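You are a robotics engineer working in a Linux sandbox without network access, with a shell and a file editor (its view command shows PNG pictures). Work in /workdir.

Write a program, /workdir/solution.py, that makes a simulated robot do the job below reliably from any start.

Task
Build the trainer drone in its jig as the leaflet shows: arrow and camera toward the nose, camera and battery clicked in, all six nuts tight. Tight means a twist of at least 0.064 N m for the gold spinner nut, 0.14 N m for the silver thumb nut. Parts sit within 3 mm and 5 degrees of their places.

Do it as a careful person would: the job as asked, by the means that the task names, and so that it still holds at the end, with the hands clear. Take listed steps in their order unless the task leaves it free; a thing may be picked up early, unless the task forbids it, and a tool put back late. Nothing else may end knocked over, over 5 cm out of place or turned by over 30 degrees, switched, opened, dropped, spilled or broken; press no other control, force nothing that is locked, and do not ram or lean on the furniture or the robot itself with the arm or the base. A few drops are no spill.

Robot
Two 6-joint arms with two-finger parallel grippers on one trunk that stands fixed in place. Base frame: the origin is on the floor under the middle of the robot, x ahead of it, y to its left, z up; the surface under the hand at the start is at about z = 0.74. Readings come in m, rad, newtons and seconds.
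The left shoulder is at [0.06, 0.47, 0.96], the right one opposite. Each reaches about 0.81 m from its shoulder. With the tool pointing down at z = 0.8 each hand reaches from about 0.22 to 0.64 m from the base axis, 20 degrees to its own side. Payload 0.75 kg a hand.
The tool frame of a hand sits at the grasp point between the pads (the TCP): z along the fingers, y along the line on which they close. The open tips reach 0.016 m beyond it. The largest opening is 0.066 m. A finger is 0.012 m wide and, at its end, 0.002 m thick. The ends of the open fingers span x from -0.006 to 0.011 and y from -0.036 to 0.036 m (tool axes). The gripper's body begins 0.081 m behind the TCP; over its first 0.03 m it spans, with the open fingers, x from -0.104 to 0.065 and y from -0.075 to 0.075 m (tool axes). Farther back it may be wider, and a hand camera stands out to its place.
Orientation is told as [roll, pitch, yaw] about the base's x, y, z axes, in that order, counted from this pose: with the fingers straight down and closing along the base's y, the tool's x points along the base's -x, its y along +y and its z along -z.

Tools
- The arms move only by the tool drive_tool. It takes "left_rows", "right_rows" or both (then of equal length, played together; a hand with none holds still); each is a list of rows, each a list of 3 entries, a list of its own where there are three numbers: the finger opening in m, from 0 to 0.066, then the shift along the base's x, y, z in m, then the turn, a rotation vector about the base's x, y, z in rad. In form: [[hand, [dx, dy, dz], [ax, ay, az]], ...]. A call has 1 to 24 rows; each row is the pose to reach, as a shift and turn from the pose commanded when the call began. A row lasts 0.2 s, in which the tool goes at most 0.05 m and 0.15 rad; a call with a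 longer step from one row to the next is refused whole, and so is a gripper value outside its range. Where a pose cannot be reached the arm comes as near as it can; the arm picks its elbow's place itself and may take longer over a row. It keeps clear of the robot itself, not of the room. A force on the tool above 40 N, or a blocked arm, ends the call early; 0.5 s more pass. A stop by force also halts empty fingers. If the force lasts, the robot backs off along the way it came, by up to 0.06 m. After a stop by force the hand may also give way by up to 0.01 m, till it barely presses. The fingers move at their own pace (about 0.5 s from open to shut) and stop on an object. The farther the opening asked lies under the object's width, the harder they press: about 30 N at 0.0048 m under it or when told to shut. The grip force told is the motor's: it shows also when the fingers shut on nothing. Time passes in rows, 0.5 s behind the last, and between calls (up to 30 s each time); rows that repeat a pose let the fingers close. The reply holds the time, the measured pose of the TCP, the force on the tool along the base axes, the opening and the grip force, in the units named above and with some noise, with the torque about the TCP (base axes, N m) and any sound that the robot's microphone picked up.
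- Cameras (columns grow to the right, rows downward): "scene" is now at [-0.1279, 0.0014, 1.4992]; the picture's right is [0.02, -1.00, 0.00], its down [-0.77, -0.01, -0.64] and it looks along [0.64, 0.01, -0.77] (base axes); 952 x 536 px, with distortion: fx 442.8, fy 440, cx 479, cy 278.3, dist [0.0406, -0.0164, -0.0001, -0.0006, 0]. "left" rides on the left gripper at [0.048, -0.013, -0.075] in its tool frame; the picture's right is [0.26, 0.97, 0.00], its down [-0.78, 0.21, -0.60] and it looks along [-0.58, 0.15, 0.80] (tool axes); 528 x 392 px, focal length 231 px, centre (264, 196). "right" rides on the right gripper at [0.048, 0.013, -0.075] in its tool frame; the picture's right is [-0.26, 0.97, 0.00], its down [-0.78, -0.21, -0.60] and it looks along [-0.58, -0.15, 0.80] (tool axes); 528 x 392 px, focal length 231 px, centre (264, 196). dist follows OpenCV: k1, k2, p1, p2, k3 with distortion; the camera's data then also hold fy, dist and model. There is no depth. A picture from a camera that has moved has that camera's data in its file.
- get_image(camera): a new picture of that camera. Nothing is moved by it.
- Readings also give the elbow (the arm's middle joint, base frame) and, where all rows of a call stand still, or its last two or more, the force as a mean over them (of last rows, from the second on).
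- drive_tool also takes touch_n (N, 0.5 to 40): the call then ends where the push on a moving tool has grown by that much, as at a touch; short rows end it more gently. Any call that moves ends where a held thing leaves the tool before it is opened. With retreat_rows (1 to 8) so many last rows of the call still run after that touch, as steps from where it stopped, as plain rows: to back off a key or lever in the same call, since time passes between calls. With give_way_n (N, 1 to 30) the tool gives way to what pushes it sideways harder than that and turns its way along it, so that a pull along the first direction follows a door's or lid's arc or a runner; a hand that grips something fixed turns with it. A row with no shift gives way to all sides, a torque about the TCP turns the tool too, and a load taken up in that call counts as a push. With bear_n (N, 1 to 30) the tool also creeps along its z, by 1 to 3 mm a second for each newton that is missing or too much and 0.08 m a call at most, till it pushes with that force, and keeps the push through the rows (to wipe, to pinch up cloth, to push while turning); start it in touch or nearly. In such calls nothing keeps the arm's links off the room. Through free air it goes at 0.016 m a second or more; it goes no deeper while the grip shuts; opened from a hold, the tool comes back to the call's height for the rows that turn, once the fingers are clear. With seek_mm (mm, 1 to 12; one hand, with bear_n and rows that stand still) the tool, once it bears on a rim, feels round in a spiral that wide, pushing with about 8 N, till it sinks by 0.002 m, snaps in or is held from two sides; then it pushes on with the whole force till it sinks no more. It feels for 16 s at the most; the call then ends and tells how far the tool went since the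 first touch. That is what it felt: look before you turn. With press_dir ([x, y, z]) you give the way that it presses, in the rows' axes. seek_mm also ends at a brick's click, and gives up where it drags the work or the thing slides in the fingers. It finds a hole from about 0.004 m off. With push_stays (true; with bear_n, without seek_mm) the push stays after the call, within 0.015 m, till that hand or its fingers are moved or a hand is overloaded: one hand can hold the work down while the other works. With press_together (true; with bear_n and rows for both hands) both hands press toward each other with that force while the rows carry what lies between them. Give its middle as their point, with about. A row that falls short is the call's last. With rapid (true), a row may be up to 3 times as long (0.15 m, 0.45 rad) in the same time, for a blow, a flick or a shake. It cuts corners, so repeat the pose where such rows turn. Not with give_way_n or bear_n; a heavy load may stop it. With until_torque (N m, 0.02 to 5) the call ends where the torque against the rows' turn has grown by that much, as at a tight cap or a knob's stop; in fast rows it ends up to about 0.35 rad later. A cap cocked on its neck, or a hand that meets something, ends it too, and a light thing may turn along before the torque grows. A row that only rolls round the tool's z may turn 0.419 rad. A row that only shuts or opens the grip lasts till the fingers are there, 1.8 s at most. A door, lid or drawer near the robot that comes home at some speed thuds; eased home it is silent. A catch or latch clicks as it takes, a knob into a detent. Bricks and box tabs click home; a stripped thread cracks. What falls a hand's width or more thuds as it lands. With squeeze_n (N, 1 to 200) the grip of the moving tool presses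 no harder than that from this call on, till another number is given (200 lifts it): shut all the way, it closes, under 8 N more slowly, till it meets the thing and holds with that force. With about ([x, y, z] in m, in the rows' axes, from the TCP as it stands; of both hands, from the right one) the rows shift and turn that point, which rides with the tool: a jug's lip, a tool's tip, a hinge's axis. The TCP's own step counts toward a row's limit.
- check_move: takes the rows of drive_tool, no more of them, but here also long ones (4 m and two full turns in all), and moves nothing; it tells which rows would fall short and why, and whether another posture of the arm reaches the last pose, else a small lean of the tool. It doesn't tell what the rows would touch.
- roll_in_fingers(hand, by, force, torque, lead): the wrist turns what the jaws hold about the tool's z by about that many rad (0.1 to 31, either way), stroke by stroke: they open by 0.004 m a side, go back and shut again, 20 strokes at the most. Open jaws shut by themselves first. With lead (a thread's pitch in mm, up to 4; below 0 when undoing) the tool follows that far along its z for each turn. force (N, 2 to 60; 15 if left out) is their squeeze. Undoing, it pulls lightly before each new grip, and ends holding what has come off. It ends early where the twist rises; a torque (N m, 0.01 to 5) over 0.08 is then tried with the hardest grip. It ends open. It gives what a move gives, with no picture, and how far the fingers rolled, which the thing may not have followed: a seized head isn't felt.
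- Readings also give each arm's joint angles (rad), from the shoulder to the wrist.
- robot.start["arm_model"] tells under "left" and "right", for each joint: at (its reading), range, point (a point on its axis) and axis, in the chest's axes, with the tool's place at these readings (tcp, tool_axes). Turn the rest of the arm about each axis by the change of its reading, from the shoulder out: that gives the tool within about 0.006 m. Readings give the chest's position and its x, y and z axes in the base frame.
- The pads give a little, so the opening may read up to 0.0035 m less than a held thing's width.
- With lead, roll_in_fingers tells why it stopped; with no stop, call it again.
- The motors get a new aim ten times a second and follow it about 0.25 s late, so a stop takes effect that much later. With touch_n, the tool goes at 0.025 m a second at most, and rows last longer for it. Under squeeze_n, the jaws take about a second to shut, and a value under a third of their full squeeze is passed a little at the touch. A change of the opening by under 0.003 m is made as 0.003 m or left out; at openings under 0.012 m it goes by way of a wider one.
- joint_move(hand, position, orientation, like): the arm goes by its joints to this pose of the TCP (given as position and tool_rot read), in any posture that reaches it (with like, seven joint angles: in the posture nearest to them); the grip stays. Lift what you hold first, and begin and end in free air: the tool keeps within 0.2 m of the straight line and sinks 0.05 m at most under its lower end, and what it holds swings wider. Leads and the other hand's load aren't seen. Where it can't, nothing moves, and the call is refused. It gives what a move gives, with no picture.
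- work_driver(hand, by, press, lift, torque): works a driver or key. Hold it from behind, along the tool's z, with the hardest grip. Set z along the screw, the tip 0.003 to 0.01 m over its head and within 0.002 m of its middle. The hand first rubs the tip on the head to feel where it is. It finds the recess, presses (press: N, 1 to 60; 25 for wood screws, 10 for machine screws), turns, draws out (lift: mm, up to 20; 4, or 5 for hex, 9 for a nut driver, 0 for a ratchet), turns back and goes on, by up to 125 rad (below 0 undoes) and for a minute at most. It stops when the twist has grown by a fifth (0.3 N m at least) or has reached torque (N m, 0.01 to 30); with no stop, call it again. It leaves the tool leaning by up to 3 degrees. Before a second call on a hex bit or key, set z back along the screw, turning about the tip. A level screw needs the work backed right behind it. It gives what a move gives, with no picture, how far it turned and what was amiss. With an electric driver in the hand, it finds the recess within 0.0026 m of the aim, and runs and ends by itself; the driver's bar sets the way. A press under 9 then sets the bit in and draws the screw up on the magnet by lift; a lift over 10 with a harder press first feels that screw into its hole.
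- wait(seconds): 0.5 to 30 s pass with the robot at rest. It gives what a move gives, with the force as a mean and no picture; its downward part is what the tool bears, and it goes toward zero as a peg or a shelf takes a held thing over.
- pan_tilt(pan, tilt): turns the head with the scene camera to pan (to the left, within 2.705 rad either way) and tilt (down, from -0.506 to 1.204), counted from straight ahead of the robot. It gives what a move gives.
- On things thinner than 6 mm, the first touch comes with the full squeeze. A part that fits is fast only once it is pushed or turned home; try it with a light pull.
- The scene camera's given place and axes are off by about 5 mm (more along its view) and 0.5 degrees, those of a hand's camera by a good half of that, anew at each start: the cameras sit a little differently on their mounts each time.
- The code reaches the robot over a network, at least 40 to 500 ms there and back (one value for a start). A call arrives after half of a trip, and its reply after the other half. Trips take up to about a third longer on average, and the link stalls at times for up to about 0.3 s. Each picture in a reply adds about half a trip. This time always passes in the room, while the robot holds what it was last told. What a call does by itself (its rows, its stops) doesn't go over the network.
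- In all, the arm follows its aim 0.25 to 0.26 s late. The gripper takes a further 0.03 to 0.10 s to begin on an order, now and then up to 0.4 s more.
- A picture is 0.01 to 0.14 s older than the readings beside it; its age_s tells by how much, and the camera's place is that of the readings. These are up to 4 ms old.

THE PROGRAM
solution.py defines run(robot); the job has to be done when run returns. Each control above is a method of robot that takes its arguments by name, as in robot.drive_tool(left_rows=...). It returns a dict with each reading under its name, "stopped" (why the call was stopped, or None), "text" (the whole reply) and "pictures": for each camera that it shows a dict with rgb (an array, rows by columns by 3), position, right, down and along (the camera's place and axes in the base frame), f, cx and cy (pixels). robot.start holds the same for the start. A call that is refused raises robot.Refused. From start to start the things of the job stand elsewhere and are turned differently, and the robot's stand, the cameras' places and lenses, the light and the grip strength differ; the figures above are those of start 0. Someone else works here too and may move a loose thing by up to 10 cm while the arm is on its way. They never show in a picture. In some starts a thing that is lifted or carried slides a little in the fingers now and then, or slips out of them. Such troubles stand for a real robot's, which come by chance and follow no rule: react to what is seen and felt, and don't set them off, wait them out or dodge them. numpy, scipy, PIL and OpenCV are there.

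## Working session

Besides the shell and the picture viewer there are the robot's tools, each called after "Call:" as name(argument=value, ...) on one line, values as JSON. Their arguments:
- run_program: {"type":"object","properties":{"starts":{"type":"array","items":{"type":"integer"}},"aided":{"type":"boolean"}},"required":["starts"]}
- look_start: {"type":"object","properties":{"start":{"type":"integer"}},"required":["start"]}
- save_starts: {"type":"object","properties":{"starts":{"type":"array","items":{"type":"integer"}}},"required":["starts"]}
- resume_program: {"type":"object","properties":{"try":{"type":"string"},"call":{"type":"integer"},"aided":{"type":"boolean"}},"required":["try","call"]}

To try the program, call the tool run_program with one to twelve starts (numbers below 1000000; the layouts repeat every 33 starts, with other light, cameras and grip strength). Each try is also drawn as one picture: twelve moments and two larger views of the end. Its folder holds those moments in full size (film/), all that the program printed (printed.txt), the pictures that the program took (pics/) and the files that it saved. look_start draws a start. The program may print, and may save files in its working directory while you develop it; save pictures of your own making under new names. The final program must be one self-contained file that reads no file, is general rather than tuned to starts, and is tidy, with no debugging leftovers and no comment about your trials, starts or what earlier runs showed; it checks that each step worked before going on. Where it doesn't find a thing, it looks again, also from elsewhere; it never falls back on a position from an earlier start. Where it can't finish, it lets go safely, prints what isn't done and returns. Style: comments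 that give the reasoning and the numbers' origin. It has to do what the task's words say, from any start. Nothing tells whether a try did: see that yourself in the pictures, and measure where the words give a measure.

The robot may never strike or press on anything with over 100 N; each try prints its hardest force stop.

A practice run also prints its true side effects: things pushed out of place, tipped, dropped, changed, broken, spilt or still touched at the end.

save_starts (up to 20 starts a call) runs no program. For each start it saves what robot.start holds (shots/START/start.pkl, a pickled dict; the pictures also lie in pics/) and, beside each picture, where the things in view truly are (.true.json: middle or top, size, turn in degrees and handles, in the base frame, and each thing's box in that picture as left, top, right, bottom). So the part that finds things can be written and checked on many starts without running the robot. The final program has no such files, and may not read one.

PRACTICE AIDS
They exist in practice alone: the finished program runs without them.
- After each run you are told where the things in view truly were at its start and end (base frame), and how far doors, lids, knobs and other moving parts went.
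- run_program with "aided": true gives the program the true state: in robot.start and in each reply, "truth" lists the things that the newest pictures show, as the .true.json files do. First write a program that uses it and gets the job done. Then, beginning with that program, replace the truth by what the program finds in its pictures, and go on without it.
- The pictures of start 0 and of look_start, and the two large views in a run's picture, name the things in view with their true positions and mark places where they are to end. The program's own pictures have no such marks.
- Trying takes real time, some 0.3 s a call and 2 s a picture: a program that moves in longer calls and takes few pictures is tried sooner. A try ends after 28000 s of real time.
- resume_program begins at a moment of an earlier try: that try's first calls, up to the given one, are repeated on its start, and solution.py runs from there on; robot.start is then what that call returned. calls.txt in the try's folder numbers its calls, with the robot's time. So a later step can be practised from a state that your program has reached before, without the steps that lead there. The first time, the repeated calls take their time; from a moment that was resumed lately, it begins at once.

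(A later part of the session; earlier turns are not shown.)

```bash
cd /workdir; ls runs | tr '\n' ' ' | cut -c1-3000; ls tmp | tr '\n' ' ' | cut -c1-3000
```

```text
003_start0 004_start0 005_start0 006_start0 007_start0 007_start1 008_start0 009_start1 010_start0 010_start2 010_start3 010_start4 010_start5 010_start6 010_start7 010_start8 011_start0 012_start0 013_start0 014_start0 015_start0 016_start0 017_start0 018_start0 019_start0 020_start0 021_start0 022_start0 023_start0 024_start0 025_start0 026_start0 027_start0 028_start0 029_start0 030_start0 031_start0 032_start0 033_start0 034_start0 035_start0 036_start0 037_start0 038_start0 039_start0 040_start101 040_start102 040_start103 040_start104 040_start105 040_start106 040_start107 040_start108 041_start109 041_start110 041_start111 041_start112 041_start113 041_start114 041_start115 041_start116 041_start117 041_start118 041_start119 041_start120 042_start121 042_start122 042_start123 042_start124 042_start125 042_start126 042_start127 042_start128 042_start129 042_start130 042_start131 042_start132 043_start123 044_start127 045_start132 046_start123 047_start130 048_start130 049_start133 049_start134 049_start135 049_start136 049_start137 049_start138 049_start139 049_start140 049_start141 049_start142 049_start143 049_start144 050_start101 050_start104 050_start107 050_start110 050_start113 050_start116 051_start145 051_start146 051_start147 051_start148 051_start149 051_start150 051_start151 051_start152 051_start153 051_start154 051_start155 051_start156 052_start101 053_start102 054_start157 054_start158 054_start159 054_start160 054_start161 054_start162 054_start163 054_start164 054_start165 054_start166 054_start167 054_start168 055_start169 055_start170 055_start171 055_start172 055_start173 055_start174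 055_start175 055_start176 055_start177 055_start178 055_start179 055_start180 
a.png b.png built.py cal6.py cv.py dev_041 dev_042 dev_049 dev_051 dev_054 dev_055 dev_ctx4 dev_ctx5a dev_ctx6a e1.py e100.py e101.py e102.py e2.py e3.py e4.py e5.py e50.py e51.py e52.py e53.py e54.py e55.py e56.py e6.py e60.py e61.py e62.py e63.py ed.py endnuts.py endpics.py f.sh g0.png g1.png g2.png grey.png jig.pkl jigs.pkl ld.py lint.py m.png m1.png m2.png map.py mock.py mont.py nv.py o1.py o1.txt o2.py o2.txt o3.py o4.py o4_0.pkl o4_1.pkl o4s.py o5.py o6.py off.py off_055_start169.pkl off_055_start170.pkl off_055_start171.pkl off_055_start172.pkl off_055_start173.pkl off_055_start174.pkl off_055_start175.pkl off_055_start176.pkl off_055_start177.pkl off_055_start178.pkl off_055_start179.pkl off_055_start180.pkl p.png pc.py pk.py plot.py r7 red.png res.pkl rp.py s.py so.py sol_055.py sol_test.py stub.py sum.py sv.py t1.py t10.py t100.py t101.py t102.py t103.py t104.py t105.py t106.py t107.py t11.py t110.py t111.py t112.py t113.py t114.py t115.py t12.py t120.py t121.py t122.py t123.py t124.py t125.py t126.py t127.py t128.py t129.py t13.py t130.py t14.py t15.py t16.py t17.py t18.py t19.py t2.py t20.py t21.py t22.py t23.py t24.py t25.py t26.py t27.py t28.py t29.py t3.py t30.py t31.py t32.py t33.py t34.py t35.py t4.py t40.py t41.py t42.py t43.py t44.py t45.py t5.py t50.py t6.py t60.py t61.py t62.py t63.py t64.py t65.py t66.py t67.py t68.py t69.py t7.py t70.py t71.py t72.py t73.py t74.py t8.py t80.py t81.py t82.py t83.py t84.py t85.py t86.py t87.py t88.py t89.py t9.py t90.py t90h.py t91.py t92.py t93.py t94.py t95.py tab.py tidy.py u1.py u2.py zoom.py 
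```

```bash
cd /workdir; cat dev/dlog.py; cat dev/hand.py
```

```text
"""development only: logging, overlay pictures, checkpoints"""
import numpy as np,pickle,sys,time,math
class S: t0=time.time();calls=0;n=0;on=False;truth={};clock=0;pics=True;stop=None
def show(T):
    from geo import turn_of
    return '['+' '.join(f'{x*1e3:.1f}' for x in T[:3,3])+' | '+' '.join(f'{math.degrees(x):.1f}' for x in turn_of(T))+']'
def log(*a):
    if S.on: print(f'{S.calls:4d}',*[f'{x:.2f}' if isinstance(x,float) else np.round(x,3) if isinstance(x,np.ndarray) else x for x in a],flush=True)
def note(tag,view,bodies,others=[]):
    if not(S.on and S.pics): return
    S.n+=1;import copy
    v=dict(rgb=view.rgb,white=view.white,T=view.T,f=view.f,centre=view.centre,size=view.size)
    import os;os.makedirs('notes',exist_ok=True)
    from parts import KIT,JIG,RACK,PEG_BOARD,LEAFLET
    names={id(k.shape):k.name for k in list(KIT)+[JIG,RACK,PEG_BOARD,LEAFLET]}
    enc=lambda L:[(names.get(id(s)) or s.solids,T) for s,T in L]
    pickle.dump((v,enc(bodies),enc(others)),open(f'notes/{S.calls:04d}_{S.n:04d}_{tag.replace(" ","-")}.pkl','wb'))
class P(pickle.Pickler):
    def persistent_id(s,o):
        if type(o).__name__=='Kind': return ('kind',o.name)
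        if type(o).__name__=='Proxy': return ('robot',0)
class U(pickle.Unpickler):
    def persistent_load(s,p):
        from parts import KIT,JIG,RACK,PEG_BOARD,LEAFLET
        return s.robot if p[0]=='robot' else {k.name:k for k in list(KIT)+[JIG,RACK,PEG_BOARD,LEAFLET]}[p[1]]
class Done(BaseException): pass
def mark(b,tag):
    if not S.on: return
    import os;os.makedirs('marks',exist_ok=True)
    P(open(f'marks/{S.calls}.pkl','wb')).dump(b);log('MARK',tag,f'clock {S.clock:.0f} cpu {time.process_time():.0f} wall {time.time()-S.t0:.0f} step {getattr(b,"done",-1)}')
    if S.stop and S.stop(b,tag): raise Done
def restore(path,robot):
    u=U(open(path,'rb'));u.robot=robot;S.calls=int(path.split('/')[-1][:-4]);return u.load()
class Proxy:
    def __init__(s,r): s.r=r;s.start=r.start;s.Refused=r.Refused;s.f=open('replies.txt','w')
    def __getattr__(s,name):
        def call(**k):
            S.calls+=1
            try: o=getattr(s.r,name)(**k)
            except s.r.Refused as e: log('REFUSED',name,e);raise
            S.clock=o.get('clock',S.clock)
            if o.get('truth'):
                S.truth=o['truth']
                with open('truth.txt','a') as f: f.write(f'{S.calls} '+'; '.join(f"{t['name']} {t.get('centre')} z{t.get('foot_top_z')} y{t.get('yaw')} t{t.get('tilt')}" for t in S.truth)+'\n')
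            if name!='get_image': s.f.write(f'--- {S.calls} {name} { {a:b for a,b in k.items() if "rows" not in a} }\n{o["text"]}\n');s.f.flush()
            if o.get('stopped'): log('STOP',name,o['stopped'])
            for l in o['text'].split('\n'):
                if 'heard' in l: log('SOUND',l)
            return o
        return call
def truth(name,seat,near=.06):
    t=sorted([t for t in S.truth if name in t['name']],key=lambda t:math.dist(t['centre'][:2],seat[:2,3]))
    return t and math.dist(t[0]['centre'][:2],seat[:2,3])<near and (t[0]['centre'][:2],t[0]['foot_top_z'][0],t[0]['yaw'],t[0]['tilt']) or ''
from find import *
#--
# The point of the pads that is set on a hold: 3 mm up from the fingertips, in the middle of their width.
PAD = np.array([3.0, 0, 13.0]) * MM


class Trouble(Exception):
    """Something did not go as it should; the step is to be looked at afresh."""


class Stopped(Trouble):
    """The robot ended a move early: by force, by torque, or because the load left the fingers."""


class Missing(Trouble):
    """A search of the whole bench has not turned up a part."""


def reachable(q):
    return np.all((q > LOWEST) & (q < HIGHEST), -1)


def heard(reply, *sounds):
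    return any(sound in line for line in reply.get('text', '').splitlines() if line.startswith('heard') for sound in sounds)


def between(A, B, share):
    return pose(rot(share * turn_of(B[:3, :3] @ A[:3, :3].T)) @ A[:3, :3], A[:3, 3] + share * (B[:3, 3] - A[:3, 3]))


def gap(A, B):
    """How far apart two poses are: in m, and in rad."""
    return norm(A[:3, 3] - B[:3, 3]), norm(turn_of(A[:3, :3] @ B[:3, :3].T))


class Hand:
    """One arm, steered by where its tool truly is: the joints' readings plus their calibrated offsets."""

    def __init__(self, robot, side):
        self.robot, self.side, self.clicked = robot, side, False
        self.calibrate(np.zeros(15))
        self.take(robot.start)
        self.opening = WIDEST
        self.lose_aim()
        self.told_mount = self.mount = inv(self.reading) @ camera_pose(robot.start['pictures'][side])
        self.white = self.load = self.expected = self.held_width = self.best_match = None

    def calibrate(self, errors):
        """errors: the joints' offsets, a shift of the shoulder, and a shift and a turn of the tool on its wrist."""
        self.errors, self.offsets = errors, errors[:6]
        self.base, self.tip = pose(None, errors[6:9]), pose(rot(errors[12:]), errors[9:12])

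    def tool_at(self, q):
        return self.base @ forward(self.side, q) @ self.tip

    def joints_for(self, T):
        return inverse(self.side, inv(self.base) @ T @ inv(self.tip))

    def take(self, reply):
        side = self.side
        turn = Rotation.from_euler('xyz', reply[side + '_tool_rot']).as_matrix()
        self.reading = pose(turn @ DOWN, reply[side + '_position'])
        self.width, self.reply = reply[side + '_width'], reply
        self.clicked = self.clicked or heard(reply, 'snap', 'click')

    @property
    def q(self):
        return inverse(self.side, self.reading) + self.offsets

    @property
    def T(self):
        return self.tool_at(self.q)

    def lag(self, q, way):
        """How far each joint comes to rest from its aim, after moving up (way 1), down (-1) or not at all (0).

        Sag and friction were measured in free air; the shoulder's both grow with the reach.
        """
        reach = norm(forward(self.side, q)[:2, 3] - SHOULDER[self.side][:2])
        sag = np.array([0, 7 + 40 * reach, 5, -1, 0.5, 0]) / 1000
        friction = np.array([2.5, 11 + 18 * reach, 5, 2, 4.5, 2.2]) / 1000
        return sag - way * friction

    def send(self, steps, **options):
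        """Plays a list of steps, each an aim for the joints or an opening."""
        todo, last = [], self.aim
        for step in steps:
            T = last
            if np.isscalar(step):
                self.opening = float(np.clip(step, 0, WIDEST))
            else:
                T = forward(self.side, np.clip(step - self.offsets, *STOPS))
            shift, turn = gap(T, last)
            # A row may take 0.05 m and 0.15 rad.
            count = int(max(shift / 0.049, turn / 0.148)) + 1
            todo += [(self.opening, between(last, T, (k + 1) / count)) for k in range(count)]
            last = T
        for first in range(0, len(todo), 24):
            chunk = todo[first:first + 24]
            rows = [[opening, (T[:3, 3] - self.aim[:3, 3]).tolist(), turn_of(T[:3, :3] @ self.aim[:3, :3].T).tolist()]
                    for opening, T in chunk]
            self.take(self.robot.drive_tool(**{self.side + '_rows': rows}, **options))
            self.opening, self.aim = chunk[-1]
            if self.reply['stopped']:
                self.lose_aim()
                raise Stopped(f'the {self.side} hand was stopped: {self.reply["stopped"]}')

    def lose_aim(self):
        """At the start and after a stop, the pose last commanded is known only to lie within the joints' slack."""
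        self.aim, self.doubt = forward(self.side, self.idle(self.q) - self.offsets), 20.0

    def learn_aim(self, q):
        """Corrects the belief in the commanded pose by where a free move to q has ended.

        doubt is the belief's variance in units of a move's own scatter, which is about 1 mm.
        """
        meant = forward(self.side, q - self.offsets)
        self.doubt = max(self.doubt + 0.05, gap(meant, self.reading)[0] / (2 * MM) - 1.5)
        gain = self.doubt / (self.doubt + 1)
        near = between(meant, self.reading, gain)
        self.aim = pose(near[:3, :3] @ meant[:3, :3].T @ self.aim[:3, :3], self.aim[:3, 3] + near[:3, 3] - meant[:3, 3])
        self.doubt *= 1 - gain

    def jump(self, q):
        """A joint move, which works from any posture and sets the commanded pose outright."""
        aim = self.idle(q) - self.offsets
        T = forward(self.side, aim)
        self.take(self.robot.joint_move(hand=self.side, position=T[:3, 3].tolist(), like=np.insert(aim, 2, 0).tolist(),
                                        orientation=Rotation.from_matrix(T[:3, :3] @ DOWN).as_euler('xyz').tolist()))
        self.aim, self.doubt = T, 2.0

    def leads(self, path):
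        """Aims that take the joints along a path, each leading by the joint's lag. The first takes up the slack."""
        moves, way, aims = np.ptp(path, axis=0) > 0.0008, np.zeros(6), []
        for q, step in zip(path, np.gradient(path, axis=0)):
            way = np.where(moves & (abs(step) > 1e-5), np.sign(step), way)
            aims.append(q - self.lag(q, way if aims else 0.8 * way))
        return aims

    def idle(self, q):
        """The aim that leaves the joints at q in the middle of their slack."""
        return q - self.lag(q, np.zeros(6))

    def follow(self, path, free=True):
        """Takes the joints along a path and waits two rows for them to arrive. free: it is to end touching nothing."""
        aims = self.leads(np.vstack([self.q, path]))
        self.send([*aims, aims[-1], aims[-1]])
        if free:
            self.learn_aim(path[-1])

    def line(self, goal, speed=0.1, start=None):
        """Joint angles along the straight way to a pose, row by row, slowing toward the end."""
        start = self.T if start is None else start
        shift, turn = gap(goal, start)
        rows = int(1.5 * max(shift, 0.2 * turn) / (0.2 * speed)) + 1
        shares = np.sin(np.arange(1, rows + 1) / rows * math.pi / 2)
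        return self.joints_for(np.array([between(start, goal, s) for s in shares]))

    def go(self, goal, speed=0.1, free=True):
        self.follow(self.line(goal, speed), free)

    def swing(self, q, start=None):
        """Joint angles along the way to q that turns all joints evenly."""
        start = self.q if start is None else start
        rows = int(np.max(abs(q - start) / (0.06, 0.06, 0.09, 0.12, 0.12, 0.125))) + 2
        return start + (q - start) * (np.arange(1, rows + 1) / rows)[:, None]

    def settle(self, goal):
        """Nudges the pads, twice at the most, to within a millimetre of a goal. Returns how far off they still are."""
        for _ in range(2):
            miss = apply(self.T, PAD) - apply(goal, PAD)
            log('  settle', miss * 1e3)  #D
            if max(norm(miss[:2]), abs(miss[2])) < MM:
                break
            self.go(goal, 0.03)
        return norm(apply(self.T, PAD) - apply(goal, PAD))

    def bear(self, newtons, **seek):
        """Presses straight down with a force for some three seconds, or while feeling round for a hole."""
        # Sinking into a hole and clicking home are told as stops, and the joints' friction can pass for 40 N.
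        with contextlib.suppress(Stopped):
            self.send([self.opening] * (2 if seek else 12), bear_n=newtons, press_dir=[0, 0, -1], **seek)
        log('bear', newtons, self.T[:3, 3] * 1e3, np.array(self.reply[self.side + '_wrist_force']))  #D
        self.lose_aim()

    def grips(self, width):
        """Whether the shut fingers have a thing of about that width between them. The pads give by up to 3.5 mm."""
        return min(width - 3.7 * MM, 0.7 * width) < self.width < width + 6 * MM

    def look(self):
        reply = self.robot.get_image(camera=self.side)
        self.clicked = self.clicked or heard(reply, 'snap', 'click')
        return Shot(self, reply['pictures'][self.side])

    def viewpoint(self, target, distance, R, uv=(264, 80)):
        """The tool's pose, turned by R, from which its camera shows a point at a pixel and a distance."""
        ray = unit(np.array([(uv[0] - 264) / 231, (uv[1] - 196) / 231, 1]))
        return pose(R, target - R @ apply(self.mount, ray * distance))


def table_colour(view):
    """The bare table fills most of the bench in any picture; the brighter half of it is out of the shadows."""
    grid = np.stack([*np.meshgrid(np.arange(0.28, 0.72, 0.01), np.arange(-0.5, 0.5, 0.01)), np.full((100, 44), TABLE)], -1)
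    uv = view.pixels(grid)
    colours = view.colours(uv)[view.shows(uv)]
    light = colours.mean(1)
    return np.median(colours[light >= np.median(light)], 0) if len(light) > 100 else None


class Shot(View):
    """A hand camera's picture, with the fingers in it marked as covered."""

    def __init__(self, hand, picture):
        super().__init__(picture, 1.0)
        self.hand, self.width = hand, hand.width  #D
        self.joints = inverse(hand.side, self.T @ inv(hand.told_mount))
        self.fingers = Shape(finger_solids(hand.width))
        self.tool = hand.tool_at(self.joints + hand.offsets)
        self.T = self.tool @ hand.mount
        self.covered = cv2.dilate(self.mask([(self.fingers, self.tool)]), np.ones((5, 5), np.uint8))
        self.table = table_colour(self)
        if hand.white is not None:
            self.white = hand.white

    def bare(self, T=None):
        """The same picture with nothing marked as covered, for things that lie in front of the fingers."""
        view = copy.copy(self)
        view.covered, view.T = np.zeros_like(self.covered), self.T if T is None else T
        return view
```

```bash
cd /workdir; cat tmp/e62.py tmp/e63.py; echo ----; cat runs/039_start0/out.txt | cut -c1-170 | head -120
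```

```text
from ed import *
sub('parts.py',"holds=round_about(0, 6.5, 13.8) + across(2, 0, 0, 9.9, 19.8, ROUGH))","holds=SPINNER_HOLDS)")
sub('parts.py',"""

class Kind:""","""
# A spinner nut that lies at the end of the reach is pinched between its rim and its tip, whichever way it points.
SPINNER_HOLDS = round_about(0, 6.5, 13.8) + [(np.array([-2 * s, 0, 9.2]) * MM, k * rot_y(s * angle) @ UP, 20 * MM, ROUGH + angle / 2)
                                             for angle in (0.18, 0.55, 0.92) for s in (-1, 1) for k in (-1, 1)]


class Kind:""")
sub('plan.py',"ahead = -UP if abs(axis[2]) < 0.5 else np.array([1.0, 0, 0])","ahead = -UP if abs(axis[2]) < 0.5 else np.array([0, 1.0, 0])")
from ed import *
# leaflet
cut('bench.py','def spot(kind, view','class Bench','''def find_jig(view):
    fits = [fit([view], JIG.shape, T, [], FLAT, (12, 6, 3, 2)) for _, T in Finder(view).guesses(JIG, UPRIGHT[0], (0.45, 0), (0.3, 0.45), 5)]
    T, match, _ = max(fits, key=lambda found: found[1], default=(None, 0, 0))
    return Part(JIG, T) if match > JIG.sure else None


def find_leaflet(view):
    """The leaflet stands behind the parts and faces the robot. It is mostly out of the picture, so all places are tried."""
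    sd = [0.03, 0.03, 0.003, 0.01, 0.03, 0.1]
    rough = sorted((fit([view], LEAFLET.shape, pose(rot_z(yaw), (x, y, TABLE)), [], sd, (16,), 60) for x in np.arange(0.635, 0.92, 0.045)
                    for y in np.arange(-0.36, 0.37, 0.06) for yaw in (-0.15, 0.15)), key=lambda found: -found[1])
    T, match, _ = max((fit([view], LEAFLET.shape, T, [], sd, (12, 6, 3, 2)) for T, _, _ in rough[:6]), key=lambda found: found[1])
    return Part(LEAFLET, T) if match > LEAFLET.sure else None


''')
sub('bench.py',"seen = spot(JIG, scene, (0.45, 0), (0.3, 0.45), FLAT)","seen = find_jig(scene)")
sub('bench.py',"leaflet = spot(LEAFLET, scene, (0.8, 0), (0.25, 0.6), [0.03, 0.03, 0.003, 0.01, 0.03, 0.1])","leaflet = find_leaflet(scene)")
cut('bench.py','    def sweep(self, hand','    def take_stock','')
s=open('/workdir/dev/bench.py').read();open('/workdir/dev/bench.py','w').write(s[:s.index('\n    def survey(self')])
# occlusion
cut('bench.py','def best_views(','def slid(','''def in_view(view, kind, T, others):
    """The share of a part that lies in a picture, and not behind the fingers or other things."""
    uv = view.pixels(apply(T, kind.shape.core))
    uv = uv[view.shows(uv)]
    return (view.cast([(kind.shape, T)] + others, uv)[1] <= 0).sum() / len(kind.shape.core) if len(uv) else 0.0


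def best_views(views, kind, T, others):
    """Up to three views that show most of a part, and largest."""
    middle = apply(T, kind.shape.middle)
    worth = np.array([in_view(view, kind, T, others) ** 2 * view.f / norm(view.eye - middle) for view in views])
    return [views[i] for i in np.argsort(-worth)[:3] if worth[i] > 0.35 * worth.max()]


''')
sub('bench.py',"views = best_views(views, kind, near, 3)","views = best_views(views, kind, near, others)")
sub('bench.py','''        part = look_for(kind, views, turns, seen.T, 0.015, nearby(parts, seen.middle, 0.1), lifts)
        tried.append(seen)
        rivals = [other for other in checked if part.clashes(other)]
        if (part.foot > -(8 if kind.slants else 4) * MM and all(part.match > other.match for other in rivals)
                and not any(part.clashes(other) for other in known)):''','''        others = nearby(parts, seen.middle, 0.1)
        part = look_for(kind, views, turns, seen.T, 0.015, others, lifts)
        tried.append(seen)
        rivals = [other for other in checked if part.clashes(other)]
        if all(part.match > other.match for other in rivals) and is_plausible(part, views, known):''')
sub('bench.py','''def recognise(''','''def is_plausible(part, views, known):
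    """A sighting is false if it lies in the table or in another thing, and not to be trusted if it is mostly hidden."""
    others = nearby([other for other in known if other.kind in KIT], part.middle, 0.1)
    return (part.foot > -(8 if part.kind.slants else 4) * MM and not any(part.clashes(other) for other in known)
            and any(in_view(view, part.kind, part.T, others) > 0.45 for view in views))


def look_askew(kind, views, near, others):
    """The best fit from many random poses round one, for a part that has come to lean on something."""
    dice, middle, sd = np.random.default_rng(0), apply(near, kind.shape.middle), [0.02] * 3 + [0.3] * 3
    starts = [shifted(turned(near, rot_z(dice.normal(0, 0.3 * spread ** 2)) @ rot((*dice.normal(0, 0.3, 2), 0)), middle),
                      dice.normal((0, 0, 0.012), (0.008 * spread, 0.008 * spread, 0.012))) for spread in (1, 2.5) * 200]
    rough = sorted((fit(views, kind.shape, T, others, sd, (16, 8), 50) for T in starts), key=lambda found: -found[1] * found[2] ** 0.3)
    T = max((fit(views, kind.shape, T, others, sd, (8, 5, 3), 150) for T, _, _ in rough[:10]), key=lambda found: found[1])[0]
    return Part(kind, T, agreement(views, kind, T, others))


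def recognise(''')
sub('bench.py','''    Of a nut: to_go is how far down it is yet to be turned, and stood how high it last looked when it was thought tight.
    """

    inspected, step, to_go, stood, tightenings, draws = False, None, 4 * MM, np.inf, 0, 0
''','''    Of a nut: to_go is how far down it is yet to be turned, and stood how high it last looked when it was thought tight.
    Of a propeller: spins tells that its blades may have turned since they were last seen.
    """

    inspected, step, spins = False, None, False
    to_go, stood, tightenings, draws = 4 * MM, np.inf, 0, 0
''')
sub('work.py',"(DISC, part.T) if part.kind in PROPS and part in self.built else part.body","(DISC, part.T) if part.spins else part.body")
sub('work.py',"self.last_seen[part.kind] = part.middle","self.last_seen[part.kind] = part.T")
sub('work.py',"self.last_seen[hand.load.kind], hand.load = apply(hand.T, PAD), None","self.last_seen[hand.load.kind], hand.load = hand.T @ hand.load.T, None")
cut('work.py','    def search(self, kind):','    def take(self','''    def sweep(self, hand, stagger):
        """Pictures from 0.27 m of all of the bench that a hand reaches. The fingers hide a different part of each."""
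        s, room, shots = MIRROR[hand.side], self.room(), []
        hand.opening, depths = WIDEST, np.arange(0.25, 0.7, 0.11)
        for x, y in [(x, y) for y, way in ((0.5, 1), (0.28, -1), (0.08, 1)) for x in depths[::way]]:
            target = np.array([x + stagger, -s * (y + stagger), TABLE])
            q = outlook(hand, target, 0.27, tool_turn((0.2 + 12 * stagger) * s, 0), (264, 70), TABLE + 0.14)
            if q is not None and clearance(hand, room, hand.swing(q)) > 0.015:
                hand.follow(hand.swing(q))
                shots.append(hand.look())
        self.rest([hand])
        return shots

    def survey(self, done):
        """Takes stock of the whole bench, up to three times and from different places, until a test is passed."""
        shots = []
        for stagger in (0.0, 0.04, -0.04):
            if not done():
                self.rest(self.hands)
                fresh, scene = [shot for hand in self.hands for shot in self.sweep(hand, stagger)], scene_view(self.robot)
                scene.T, shots = self.scene_error @ scene.T, shots + fresh
                self.take_stock(list(KIT) + [RACK, PEG_BOARD], [scene] + fresh, shots, (0.52, 0), (0.32, 0.72))
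                log('survey', len(fresh), 'missing', [k.name for k in list(KIT) + [RACK, PEG_BOARD] if self.missing(k)])  #D

    def look_round(self, kind, T):
        """Looks for a missing part round a pose: on the table, on other things, and leaning on them."""
        wanted, point = self.missing(kind), apply(T, kind.shape.middle) * (1, 1, 0) + TABLE * UP
        shots = self.overlook(self.nearest(point), point, 0.28, (0.6, 0, -0.6))
        for shot in shots: note('search ' + kind.name, shot, [], [])  #D
        for aloft in (False, True):
            if self.missing(kind) == wanted:
                self.take_stock([kind], shots, shots, point[:2], 0.17, aloft)
        if self.missing(kind) == wanted and kind.fold:
            fall = max(0, self.room().headroom(apply(T, kind.shape.core), 0))
            part = look_askew(kind, shots, shifted(T, -fall * UP), nearby(self.things, point, 0.1))
            log('askew', part.middle, part.match)  #D
            if part.match > kind.sure + 0.08 and is_plausible(part, shots, self.things):
                self.loose.append(part)

''')
# weigh up
sub('work.py','''            searches = [(0.02, 0.02, slid((-0.14, -0.08, -0.04, 0.04, 0.08, 0.14)), tight * (1, 1, 1, 2, 3, 2), (6, 3, 2)), widest]
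''','''            # What is held by a stud, a tube or a motor also turns about that.
            swung = [turned(hand.expected, rot(angle * hand.expected[:3, 2]), PAD) for angle in np.arange(-0.48, 0.49, 0.08)]
            searches = [(0.02, 0.02, slid((-0.14, -0.08, -0.04, 0.04, 0.08, 0.14)), tight * (1, 1, 1, 2, 3, 2), (6, 3, 2)),
                        (0.06, 0.04, swung, tight * (1, 1, 1, 6, 4, 3), (9, 5, 3, 2)), widest]
''')
sub('work.py','''        load.T, load.match = T, match
''','''        load.T, load.match, hand.best_match = T, match, max(match, hand.best_match)
''')
sub('work.py',"hand.load, hand.expected, hand.held_width = Part(kind, held), held, hand.width","hand.load, hand.expected, hand.held_width, hand.best_match = Part(kind, held), held, hand.width, 0.0")
sub('hand.py',"self.white = self.load = self.expected = self.held_width = None","self.white = self.load = self.expected = self.held_width = self.best_match = None")
sub('fitter.py','''        if load.match < 0.3:
''','''        # What lies behind the load changes its match by less than a third.
        if load.match < max(0.3, 0.6 * hand.best_match):
''')
sub('fitter.py','''        self.built.remove(part)
        self.loose.append(part)
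        self.last_carried = part
''','''        self.built.remove(part)
        self.last_carried = Part(part.kind, part.T)
        self.loose.append(self.last_carried)
''')
cut('build.py','    def build_in(self','    def fill(self','''    def spin_clear(self, propeller, part):
        """Notes where a propeller's blades stand. If they keep the hands from a part below, a finger pushes them round."""
        bare = not any(nut.kind is SPINNER and norm((nut.T - propeller.T)[:2, 3]) < 0.02 for nut in self.built)
        for _ in range(3):
            propeller.T, propeller.spins = self.measure(self.nearest(propeller.middle), propeller)[0].T, False
            angles, bodies = np.radians(np.arange(-60, 60, 10)), self.bodies(part, propeller)
            efforts = np.array([min(9, self.effort(part, Room(bodies + [(propeller.kind.shape, propeller.T @ pose(rot_z(angle)))])))
                                for angle in angles])
            log('spin', efforts.round(1))  #D
            if efforts[len(angles) // 2] < efforts.min() + 1 or not bare:
                return
            angle, room, pushes = angles[np.argmin(efforts + np.roll(efforts, 1) + np.roll(efforts, -1))], self.room(propeller), []
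            # The finger starts in a gap 45 mm from the shaft, where it touches a blade 0.3 rad from the blade's middle.
            arc = np.linspace(-0.8 * np.sign(angle), angle - 0.3 * np.sign(angle), 20)
            for hand, blade, lean in itertools.product(self.hands, np.radians((0, 120, 240)), np.arange(0, 1, 0.15)):
                R = tool_turn(bearing(hand, propeller.middle), lean)
                tools = np.array([pose(R, apply(propeller.T @ pose(rot_z(blade + a)), (0.045, 0, 0)) - R @ PAD) for a in arc])
                pushes.append((strain(hand, tools).max() + crowding(room, tools, np.zeros(len(arc))).max() + lean, hand, tools))
            cost, hand, tools = min(pushes, key=lambda push: push[0])
            if np.isinf(cost):
                return
            hand.opening = 0.0
            self.travel(hand, shifted(tools[0], 0.025 * UP))
            hand.go(tools[0], 0.04, free=False)
            hand.follow(hand.joints_for(tools), free=False)
            self.lift(hand)

    def search(self, kind):
        """Looks for a missing part round where it was last seen, then all over the bench, and last under the propellers."""
        wanted = self.missing(kind)

        def found():
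            return self.missing(kind) < wanted

        if kind in self.last_seen:
            self.look_round(kind, self.last_seen.pop(kind))
        self.survey(found)
        for propeller in [part for part in self.loose if part.kind in PROPS and part.middle[2] > TABLE + 0.012]:
            if kind in NUTS and not found():
                peg = propeller.T
                self.inspect(self.nearest(propeller.middle), propeller)
                self.convey(propeller, lambda: self.plan_aside(propeller, [(DISC, peg)]))
                self.look_round(kind, peg)
        log('search', kind.name, wanted, '->', self.missing(kind), [(p.middle.round(3), round(p.match, 2)) for p in self.loose if p.kind is kind])  #D
        if not found():
            raise Trouble(f'the {kind.name} is nowhere to be seen')

    def build_in(self, hand, part, step):
        part.step, part.spins = step, part.kind in PROPS
        self.built.append(part)
        if hand.doubt > 3 or clearance(hand, self.room(), [hand.q]) < 0.02:
            self.lift(hand)
        if part.kind not in NUTS:
            self.check(hand, part)

    def convey(self, part, plan, step=None, looked=None):
        """Picks a part up by a plan, and fits it as a step or sets it down. looked: the hand that has just inspected it."""
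        move = plan()
        if np.isinf(move.cost):
            for propeller in [other for other in self.built if other.spins and norm((other.middle - part.middle)[:2]) < 0.1]:
                self.spin_clear(propeller, part)
            move = plan()
        if np.isinf(move.cost):
            raise Trouble(f'no hand gets at the {part.kind.name}')
        log('move', part.kind.name, move.hand.side, move.cost, move.final, show(move.goal), 'hold', grips_of(part.kind).centre[move.grip] * 1e3, 'lean', math.degrees(math.acos(-(part.T @ grips_of(part.kind).T[move.grip])[2, 2])))  #D
        if move.hand is not looked:
            self.inspect(move.hand, part)
        before = self.penalty.get(part.kind, 0.0)
        self.take(move.hand, part, move.grip)
        mark(self, 'held')  #D
        if move.final:
            self.build_in(move.hand, self.insert(move.hand, move.goal), step)
        else:
            self.set_down(move.hand, move.goal)
            self.last_carried = self.loose[-1]
        self.penalty[part.kind] = 0.0 if move.final else before

    def carry(self, step):
        """Makes one carry toward filling a step's seat."""
        kind, seat = seats_in(self.jig)[step]
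        seat = shifted(self.seat_on_host(kind, seat), THREAD.get(kind, 0) * UP)
        for part in self.built:
            part.spins = part.kind in PROPS
        # Whatever was lost is looked for at once, as it may lie where something else is to go.
        for lost in list(self.last_seen):
            self.search(lost)
        if not any(part.kind is kind for part in self.loose):
            self.search(kind)
        part, plan = self.next_carry(kind, seat)
        hand = plan().hand or self.nearest(part.middle)
        self.inspect(hand, part)
        home = min(alike(kind, seat), key=lambda T: gap(T, part.T)[1])
        home = shifted(home, np.clip((part.T - home)[2, 3], -THREAD.get(kind, 0), 0) * UP)
        if part.kind is kind and kind not in CLICKING and tilt_of(part.T) < 0.1 and norm(
                apply(part.T, kind.mates) - apply(home, kind.mates)).max() < (3 if kind.host else 6) * MM:
            # It slipped out of the fingers right over its seat, or it is a nut that was lost from sight on its stud.
            self.loose.remove(part)
            self.build_in(hand, Part(kind, home), step)
        else:
            self.convey(part, plan, step, hand)

''')
sub('build.py','''                self.inspect(self.nearest(propeller.middle), propeller)
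''','')
sub('build.py',"builder.persist(builder.survey)","builder.persist(builder.survey, builder.has_all)")
sub('bench.py','''    def set_up(self):''','''    def has_all(self):
        return not any(self.missing(kind) for kind in KIT)

    def set_up(self):''')
sub('x3.py',"b.persist(b.survey)","b.persist(b.survey,b.has_all)")
sub('x3.py',"dict(doubt=2.,","dict(best_match=0.,doubt=2.,")
sub('x3.py',"                for i,p in enumerate(b.built):\n","                b.last_seen={k:v if np.ndim(v)==2 else pose(None,v) for k,v in b.last_seen.items()}\n                for i,p in enumerate(b.built):\n                    p.spins=p.kind in PROPS\n")
----
1518 PLACED spinner nut [2.4 3.5 -0.1 | -0.0 -0.0 -0.0] 0.45 free [2.4 3.0 -1.6 | -1.2 0.5 1.3] 0.53
1518 OFF -4.18
1518 stroke left 72.00 lean 0.00
1520 frame [-1.2 -1.1 1.8 | 0.4 -0.1 -0.0] 0.31 5360.51
1520 nut -0.14 -> [1.8 1.9 -0.5 | -0.0 0.0 -0.0] 0.60 
1524 frame [-1.5 -2.4 3.3 | 0.9 0.7 0.3] 0.35 8177.73
1524 nut -0.53 -> [2.3 3.0 -2.4 | -0.0 -0.0 -0.0] 0.48 
1524   again [-0.39   0.266 -3.833]
1526   settle [0.153 0.069 1.697]
1527   settle [-0.578  1.172  1.018]
1530   S old 17 [ 0.1 -0.5  0.3] [-0.6  0.7 -1. ] 13.20 17.70 [0.183 0.14 ]
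1531      back -0.02
1533   S old 17 [ 0.2 -0.4 -0.9] [-0.4  0.9 -1.6] 12.90 18.20 [0.161 0.178]
1534      back -0.01
1536   S move 17 [-0.4  0.  -1.8] [-0.9  0.9 -2.5] 13.20 16.90 [0.14  0.136]
1537      back -0.08
1539   S move 17 [ 0.7 -0.7  1.2] [-3.3  0.3 -0.7] 12.90 17.60 [0.156 0.168]
1540      back -0.03
1543   S cut 17 [-0.2  0.5 -0.3] [-0.6  1.8 -1. ] 13.20 17.30 [0.153 0.101 0.143]
1544      back -0.04
1547   S cut 17 [0.4 0.4 0.3] [-2.6  0.5 -0.8] 12.90 17.10 [0.145 0.14  0.182]
1548      back 0.02
1550   S move 200 [-0.2  0.3 -0.8] [-2.6  1.4 -0.5] 12.60 30.00 [0.232 0.268]
1551      back -0.01
1551   again [-0.748  1.169 -2.106]
1553   settle [0.16  0.445 0.537]
1555   S move 200 [0.2 0.4 0.5] [-5.6  0.3  0.5] 10.60 29.50 [0.125 0.071]
1556      back 0.02
1558   S move 200 [-0.7  0.5 -0.9] [-5.4  0.2 -0.8] 10.60 30.30 [0.123 0.064]
1559      back -0.03
1564 PLACED spinner nut [1.5 0.3 -0.0 | 0.0 0.0 0.1] 0.36 free [2.0 1.4 2.6 | -0.4 -2.3 0.1] 0.50
1564 OFF -4.98
1564 stroke left 72.00 lean 0.00
1566 frame [0.1 -0.8 1.0 | 0.0 0.2 -0.2] 0.33 5271.70
1566 nut -2.44 -> [3.9 2.8 -2.3 | 0.0 -0.0 0.1] 0.45 
1570 frame [0.1 -1.1 0.6 | 0.2 0.1 -0.3] 0.31 8036.74
1570 nut -2.32 -> [4.8 3.5 -1.5 | 0.0 0.1 -0.0] 0.46 
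1572   draw 4.98 [-0.357 -0.41   0.367] 0.54
1573   draw 8.98 [-1.232 -0.825  0.581] 1.46
1574   draw 12.98 [-1.521 -1.272  0.115] 1.98
1575   draw 16.98 [-2.092 -1.815  0.067] 2.76
1576   draw 20.98 [-3.693 -3.918  0.433] 5.38
1577   draw 24.98 [-4.639 -4.886 -0.21 ] 6.73
1578   eased [-4.513 -5.062  0.711]
1584 PLACED spinner nut [-4.1 -1.6 -0.0 | -0.0 -0.0 -0.0] 0.44 free [-3.7 -1.9 -0.4 | -1.1 -2.7 0.3] 0.45
1584 OFF -1.88
1584 stroke right 112.00 lean -32.00
1589 frame [-1.3 0.6 0.9 | 0.2 -0.2 0.2] 0.33 4365.57
1589 nut -1.53 -> [2.4 0.2 -0.9 | -0.0 0.0 -0.0] 0.64 
1593 frame [-0.8 0.8 -0.6 | -0.4 0.1 -0.1] 0.27 6208.52
1593 nut -0.92 -> [0.4 0.0 0.8 | 0.0 -0.0 -0.0] 0.64 
1595   draw 1.88 [-0.09  -0.165  0.113] 0.18
1596   draw 5.88 [-1.572 -1.126  1.529] 1.91
1597 STOP drive_tool stopped in row 5 (right hand): the force on the tool passed its limit at 40 N (the readings are from after the stop); the commanded pose is now the m
Traceback (most recent call last):
  File "/workdir/dev/x3.py", line 27, in run
    then(b) if then else b.build(getattr(b,'done',0))
    ~~~~^^^
  File "/workdir/dev/x9.py", line 39, in go
    r=runner(18,both[k:k+1]);draw(r,-o*r.sway);b.lift(r.hand);o=off(18)
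                             ~~~~^^^^^^^^^^^^^
  File "/workdir/dev/x9.py", line 23, in draw
    hand.go(shifted(start,reach*way),0.03,free=False)
    ~~~~~~~^^^^^^^^^^^^^^^^^^^^^^^^^^^^^^^^^^^^^^^^^^
  File "/workdir/dev/hand.py", line 152, in go
    self.follow(self.line(goal, speed), free)
    ~~~~~~~~~~~^^^^^^^^^^^^^^^^^^^^^^^^^^^^^^
  File "/workdir/dev/hand.py", line 139, in follow
    self.send([*aims, aims[-1], aims[-1]])
    ~~~~~~~~~^^^^^^^^^^^^^^^^^^^^^^^^^^^^^
  File "/workdir/dev/hand.py", line 98, in send
    raise Stopped(f'the {self.side} hand was stopped: {self.reply["stopped"]}')
hand.Stopped: the right hand was stopped: stopped in row 5 (right hand): the force on the tool passed its limit at 40 N (the readings are from after the stop); the comman

1597 END rss 131 cpu 6.41 clock 4349.90 wall 125.72
```

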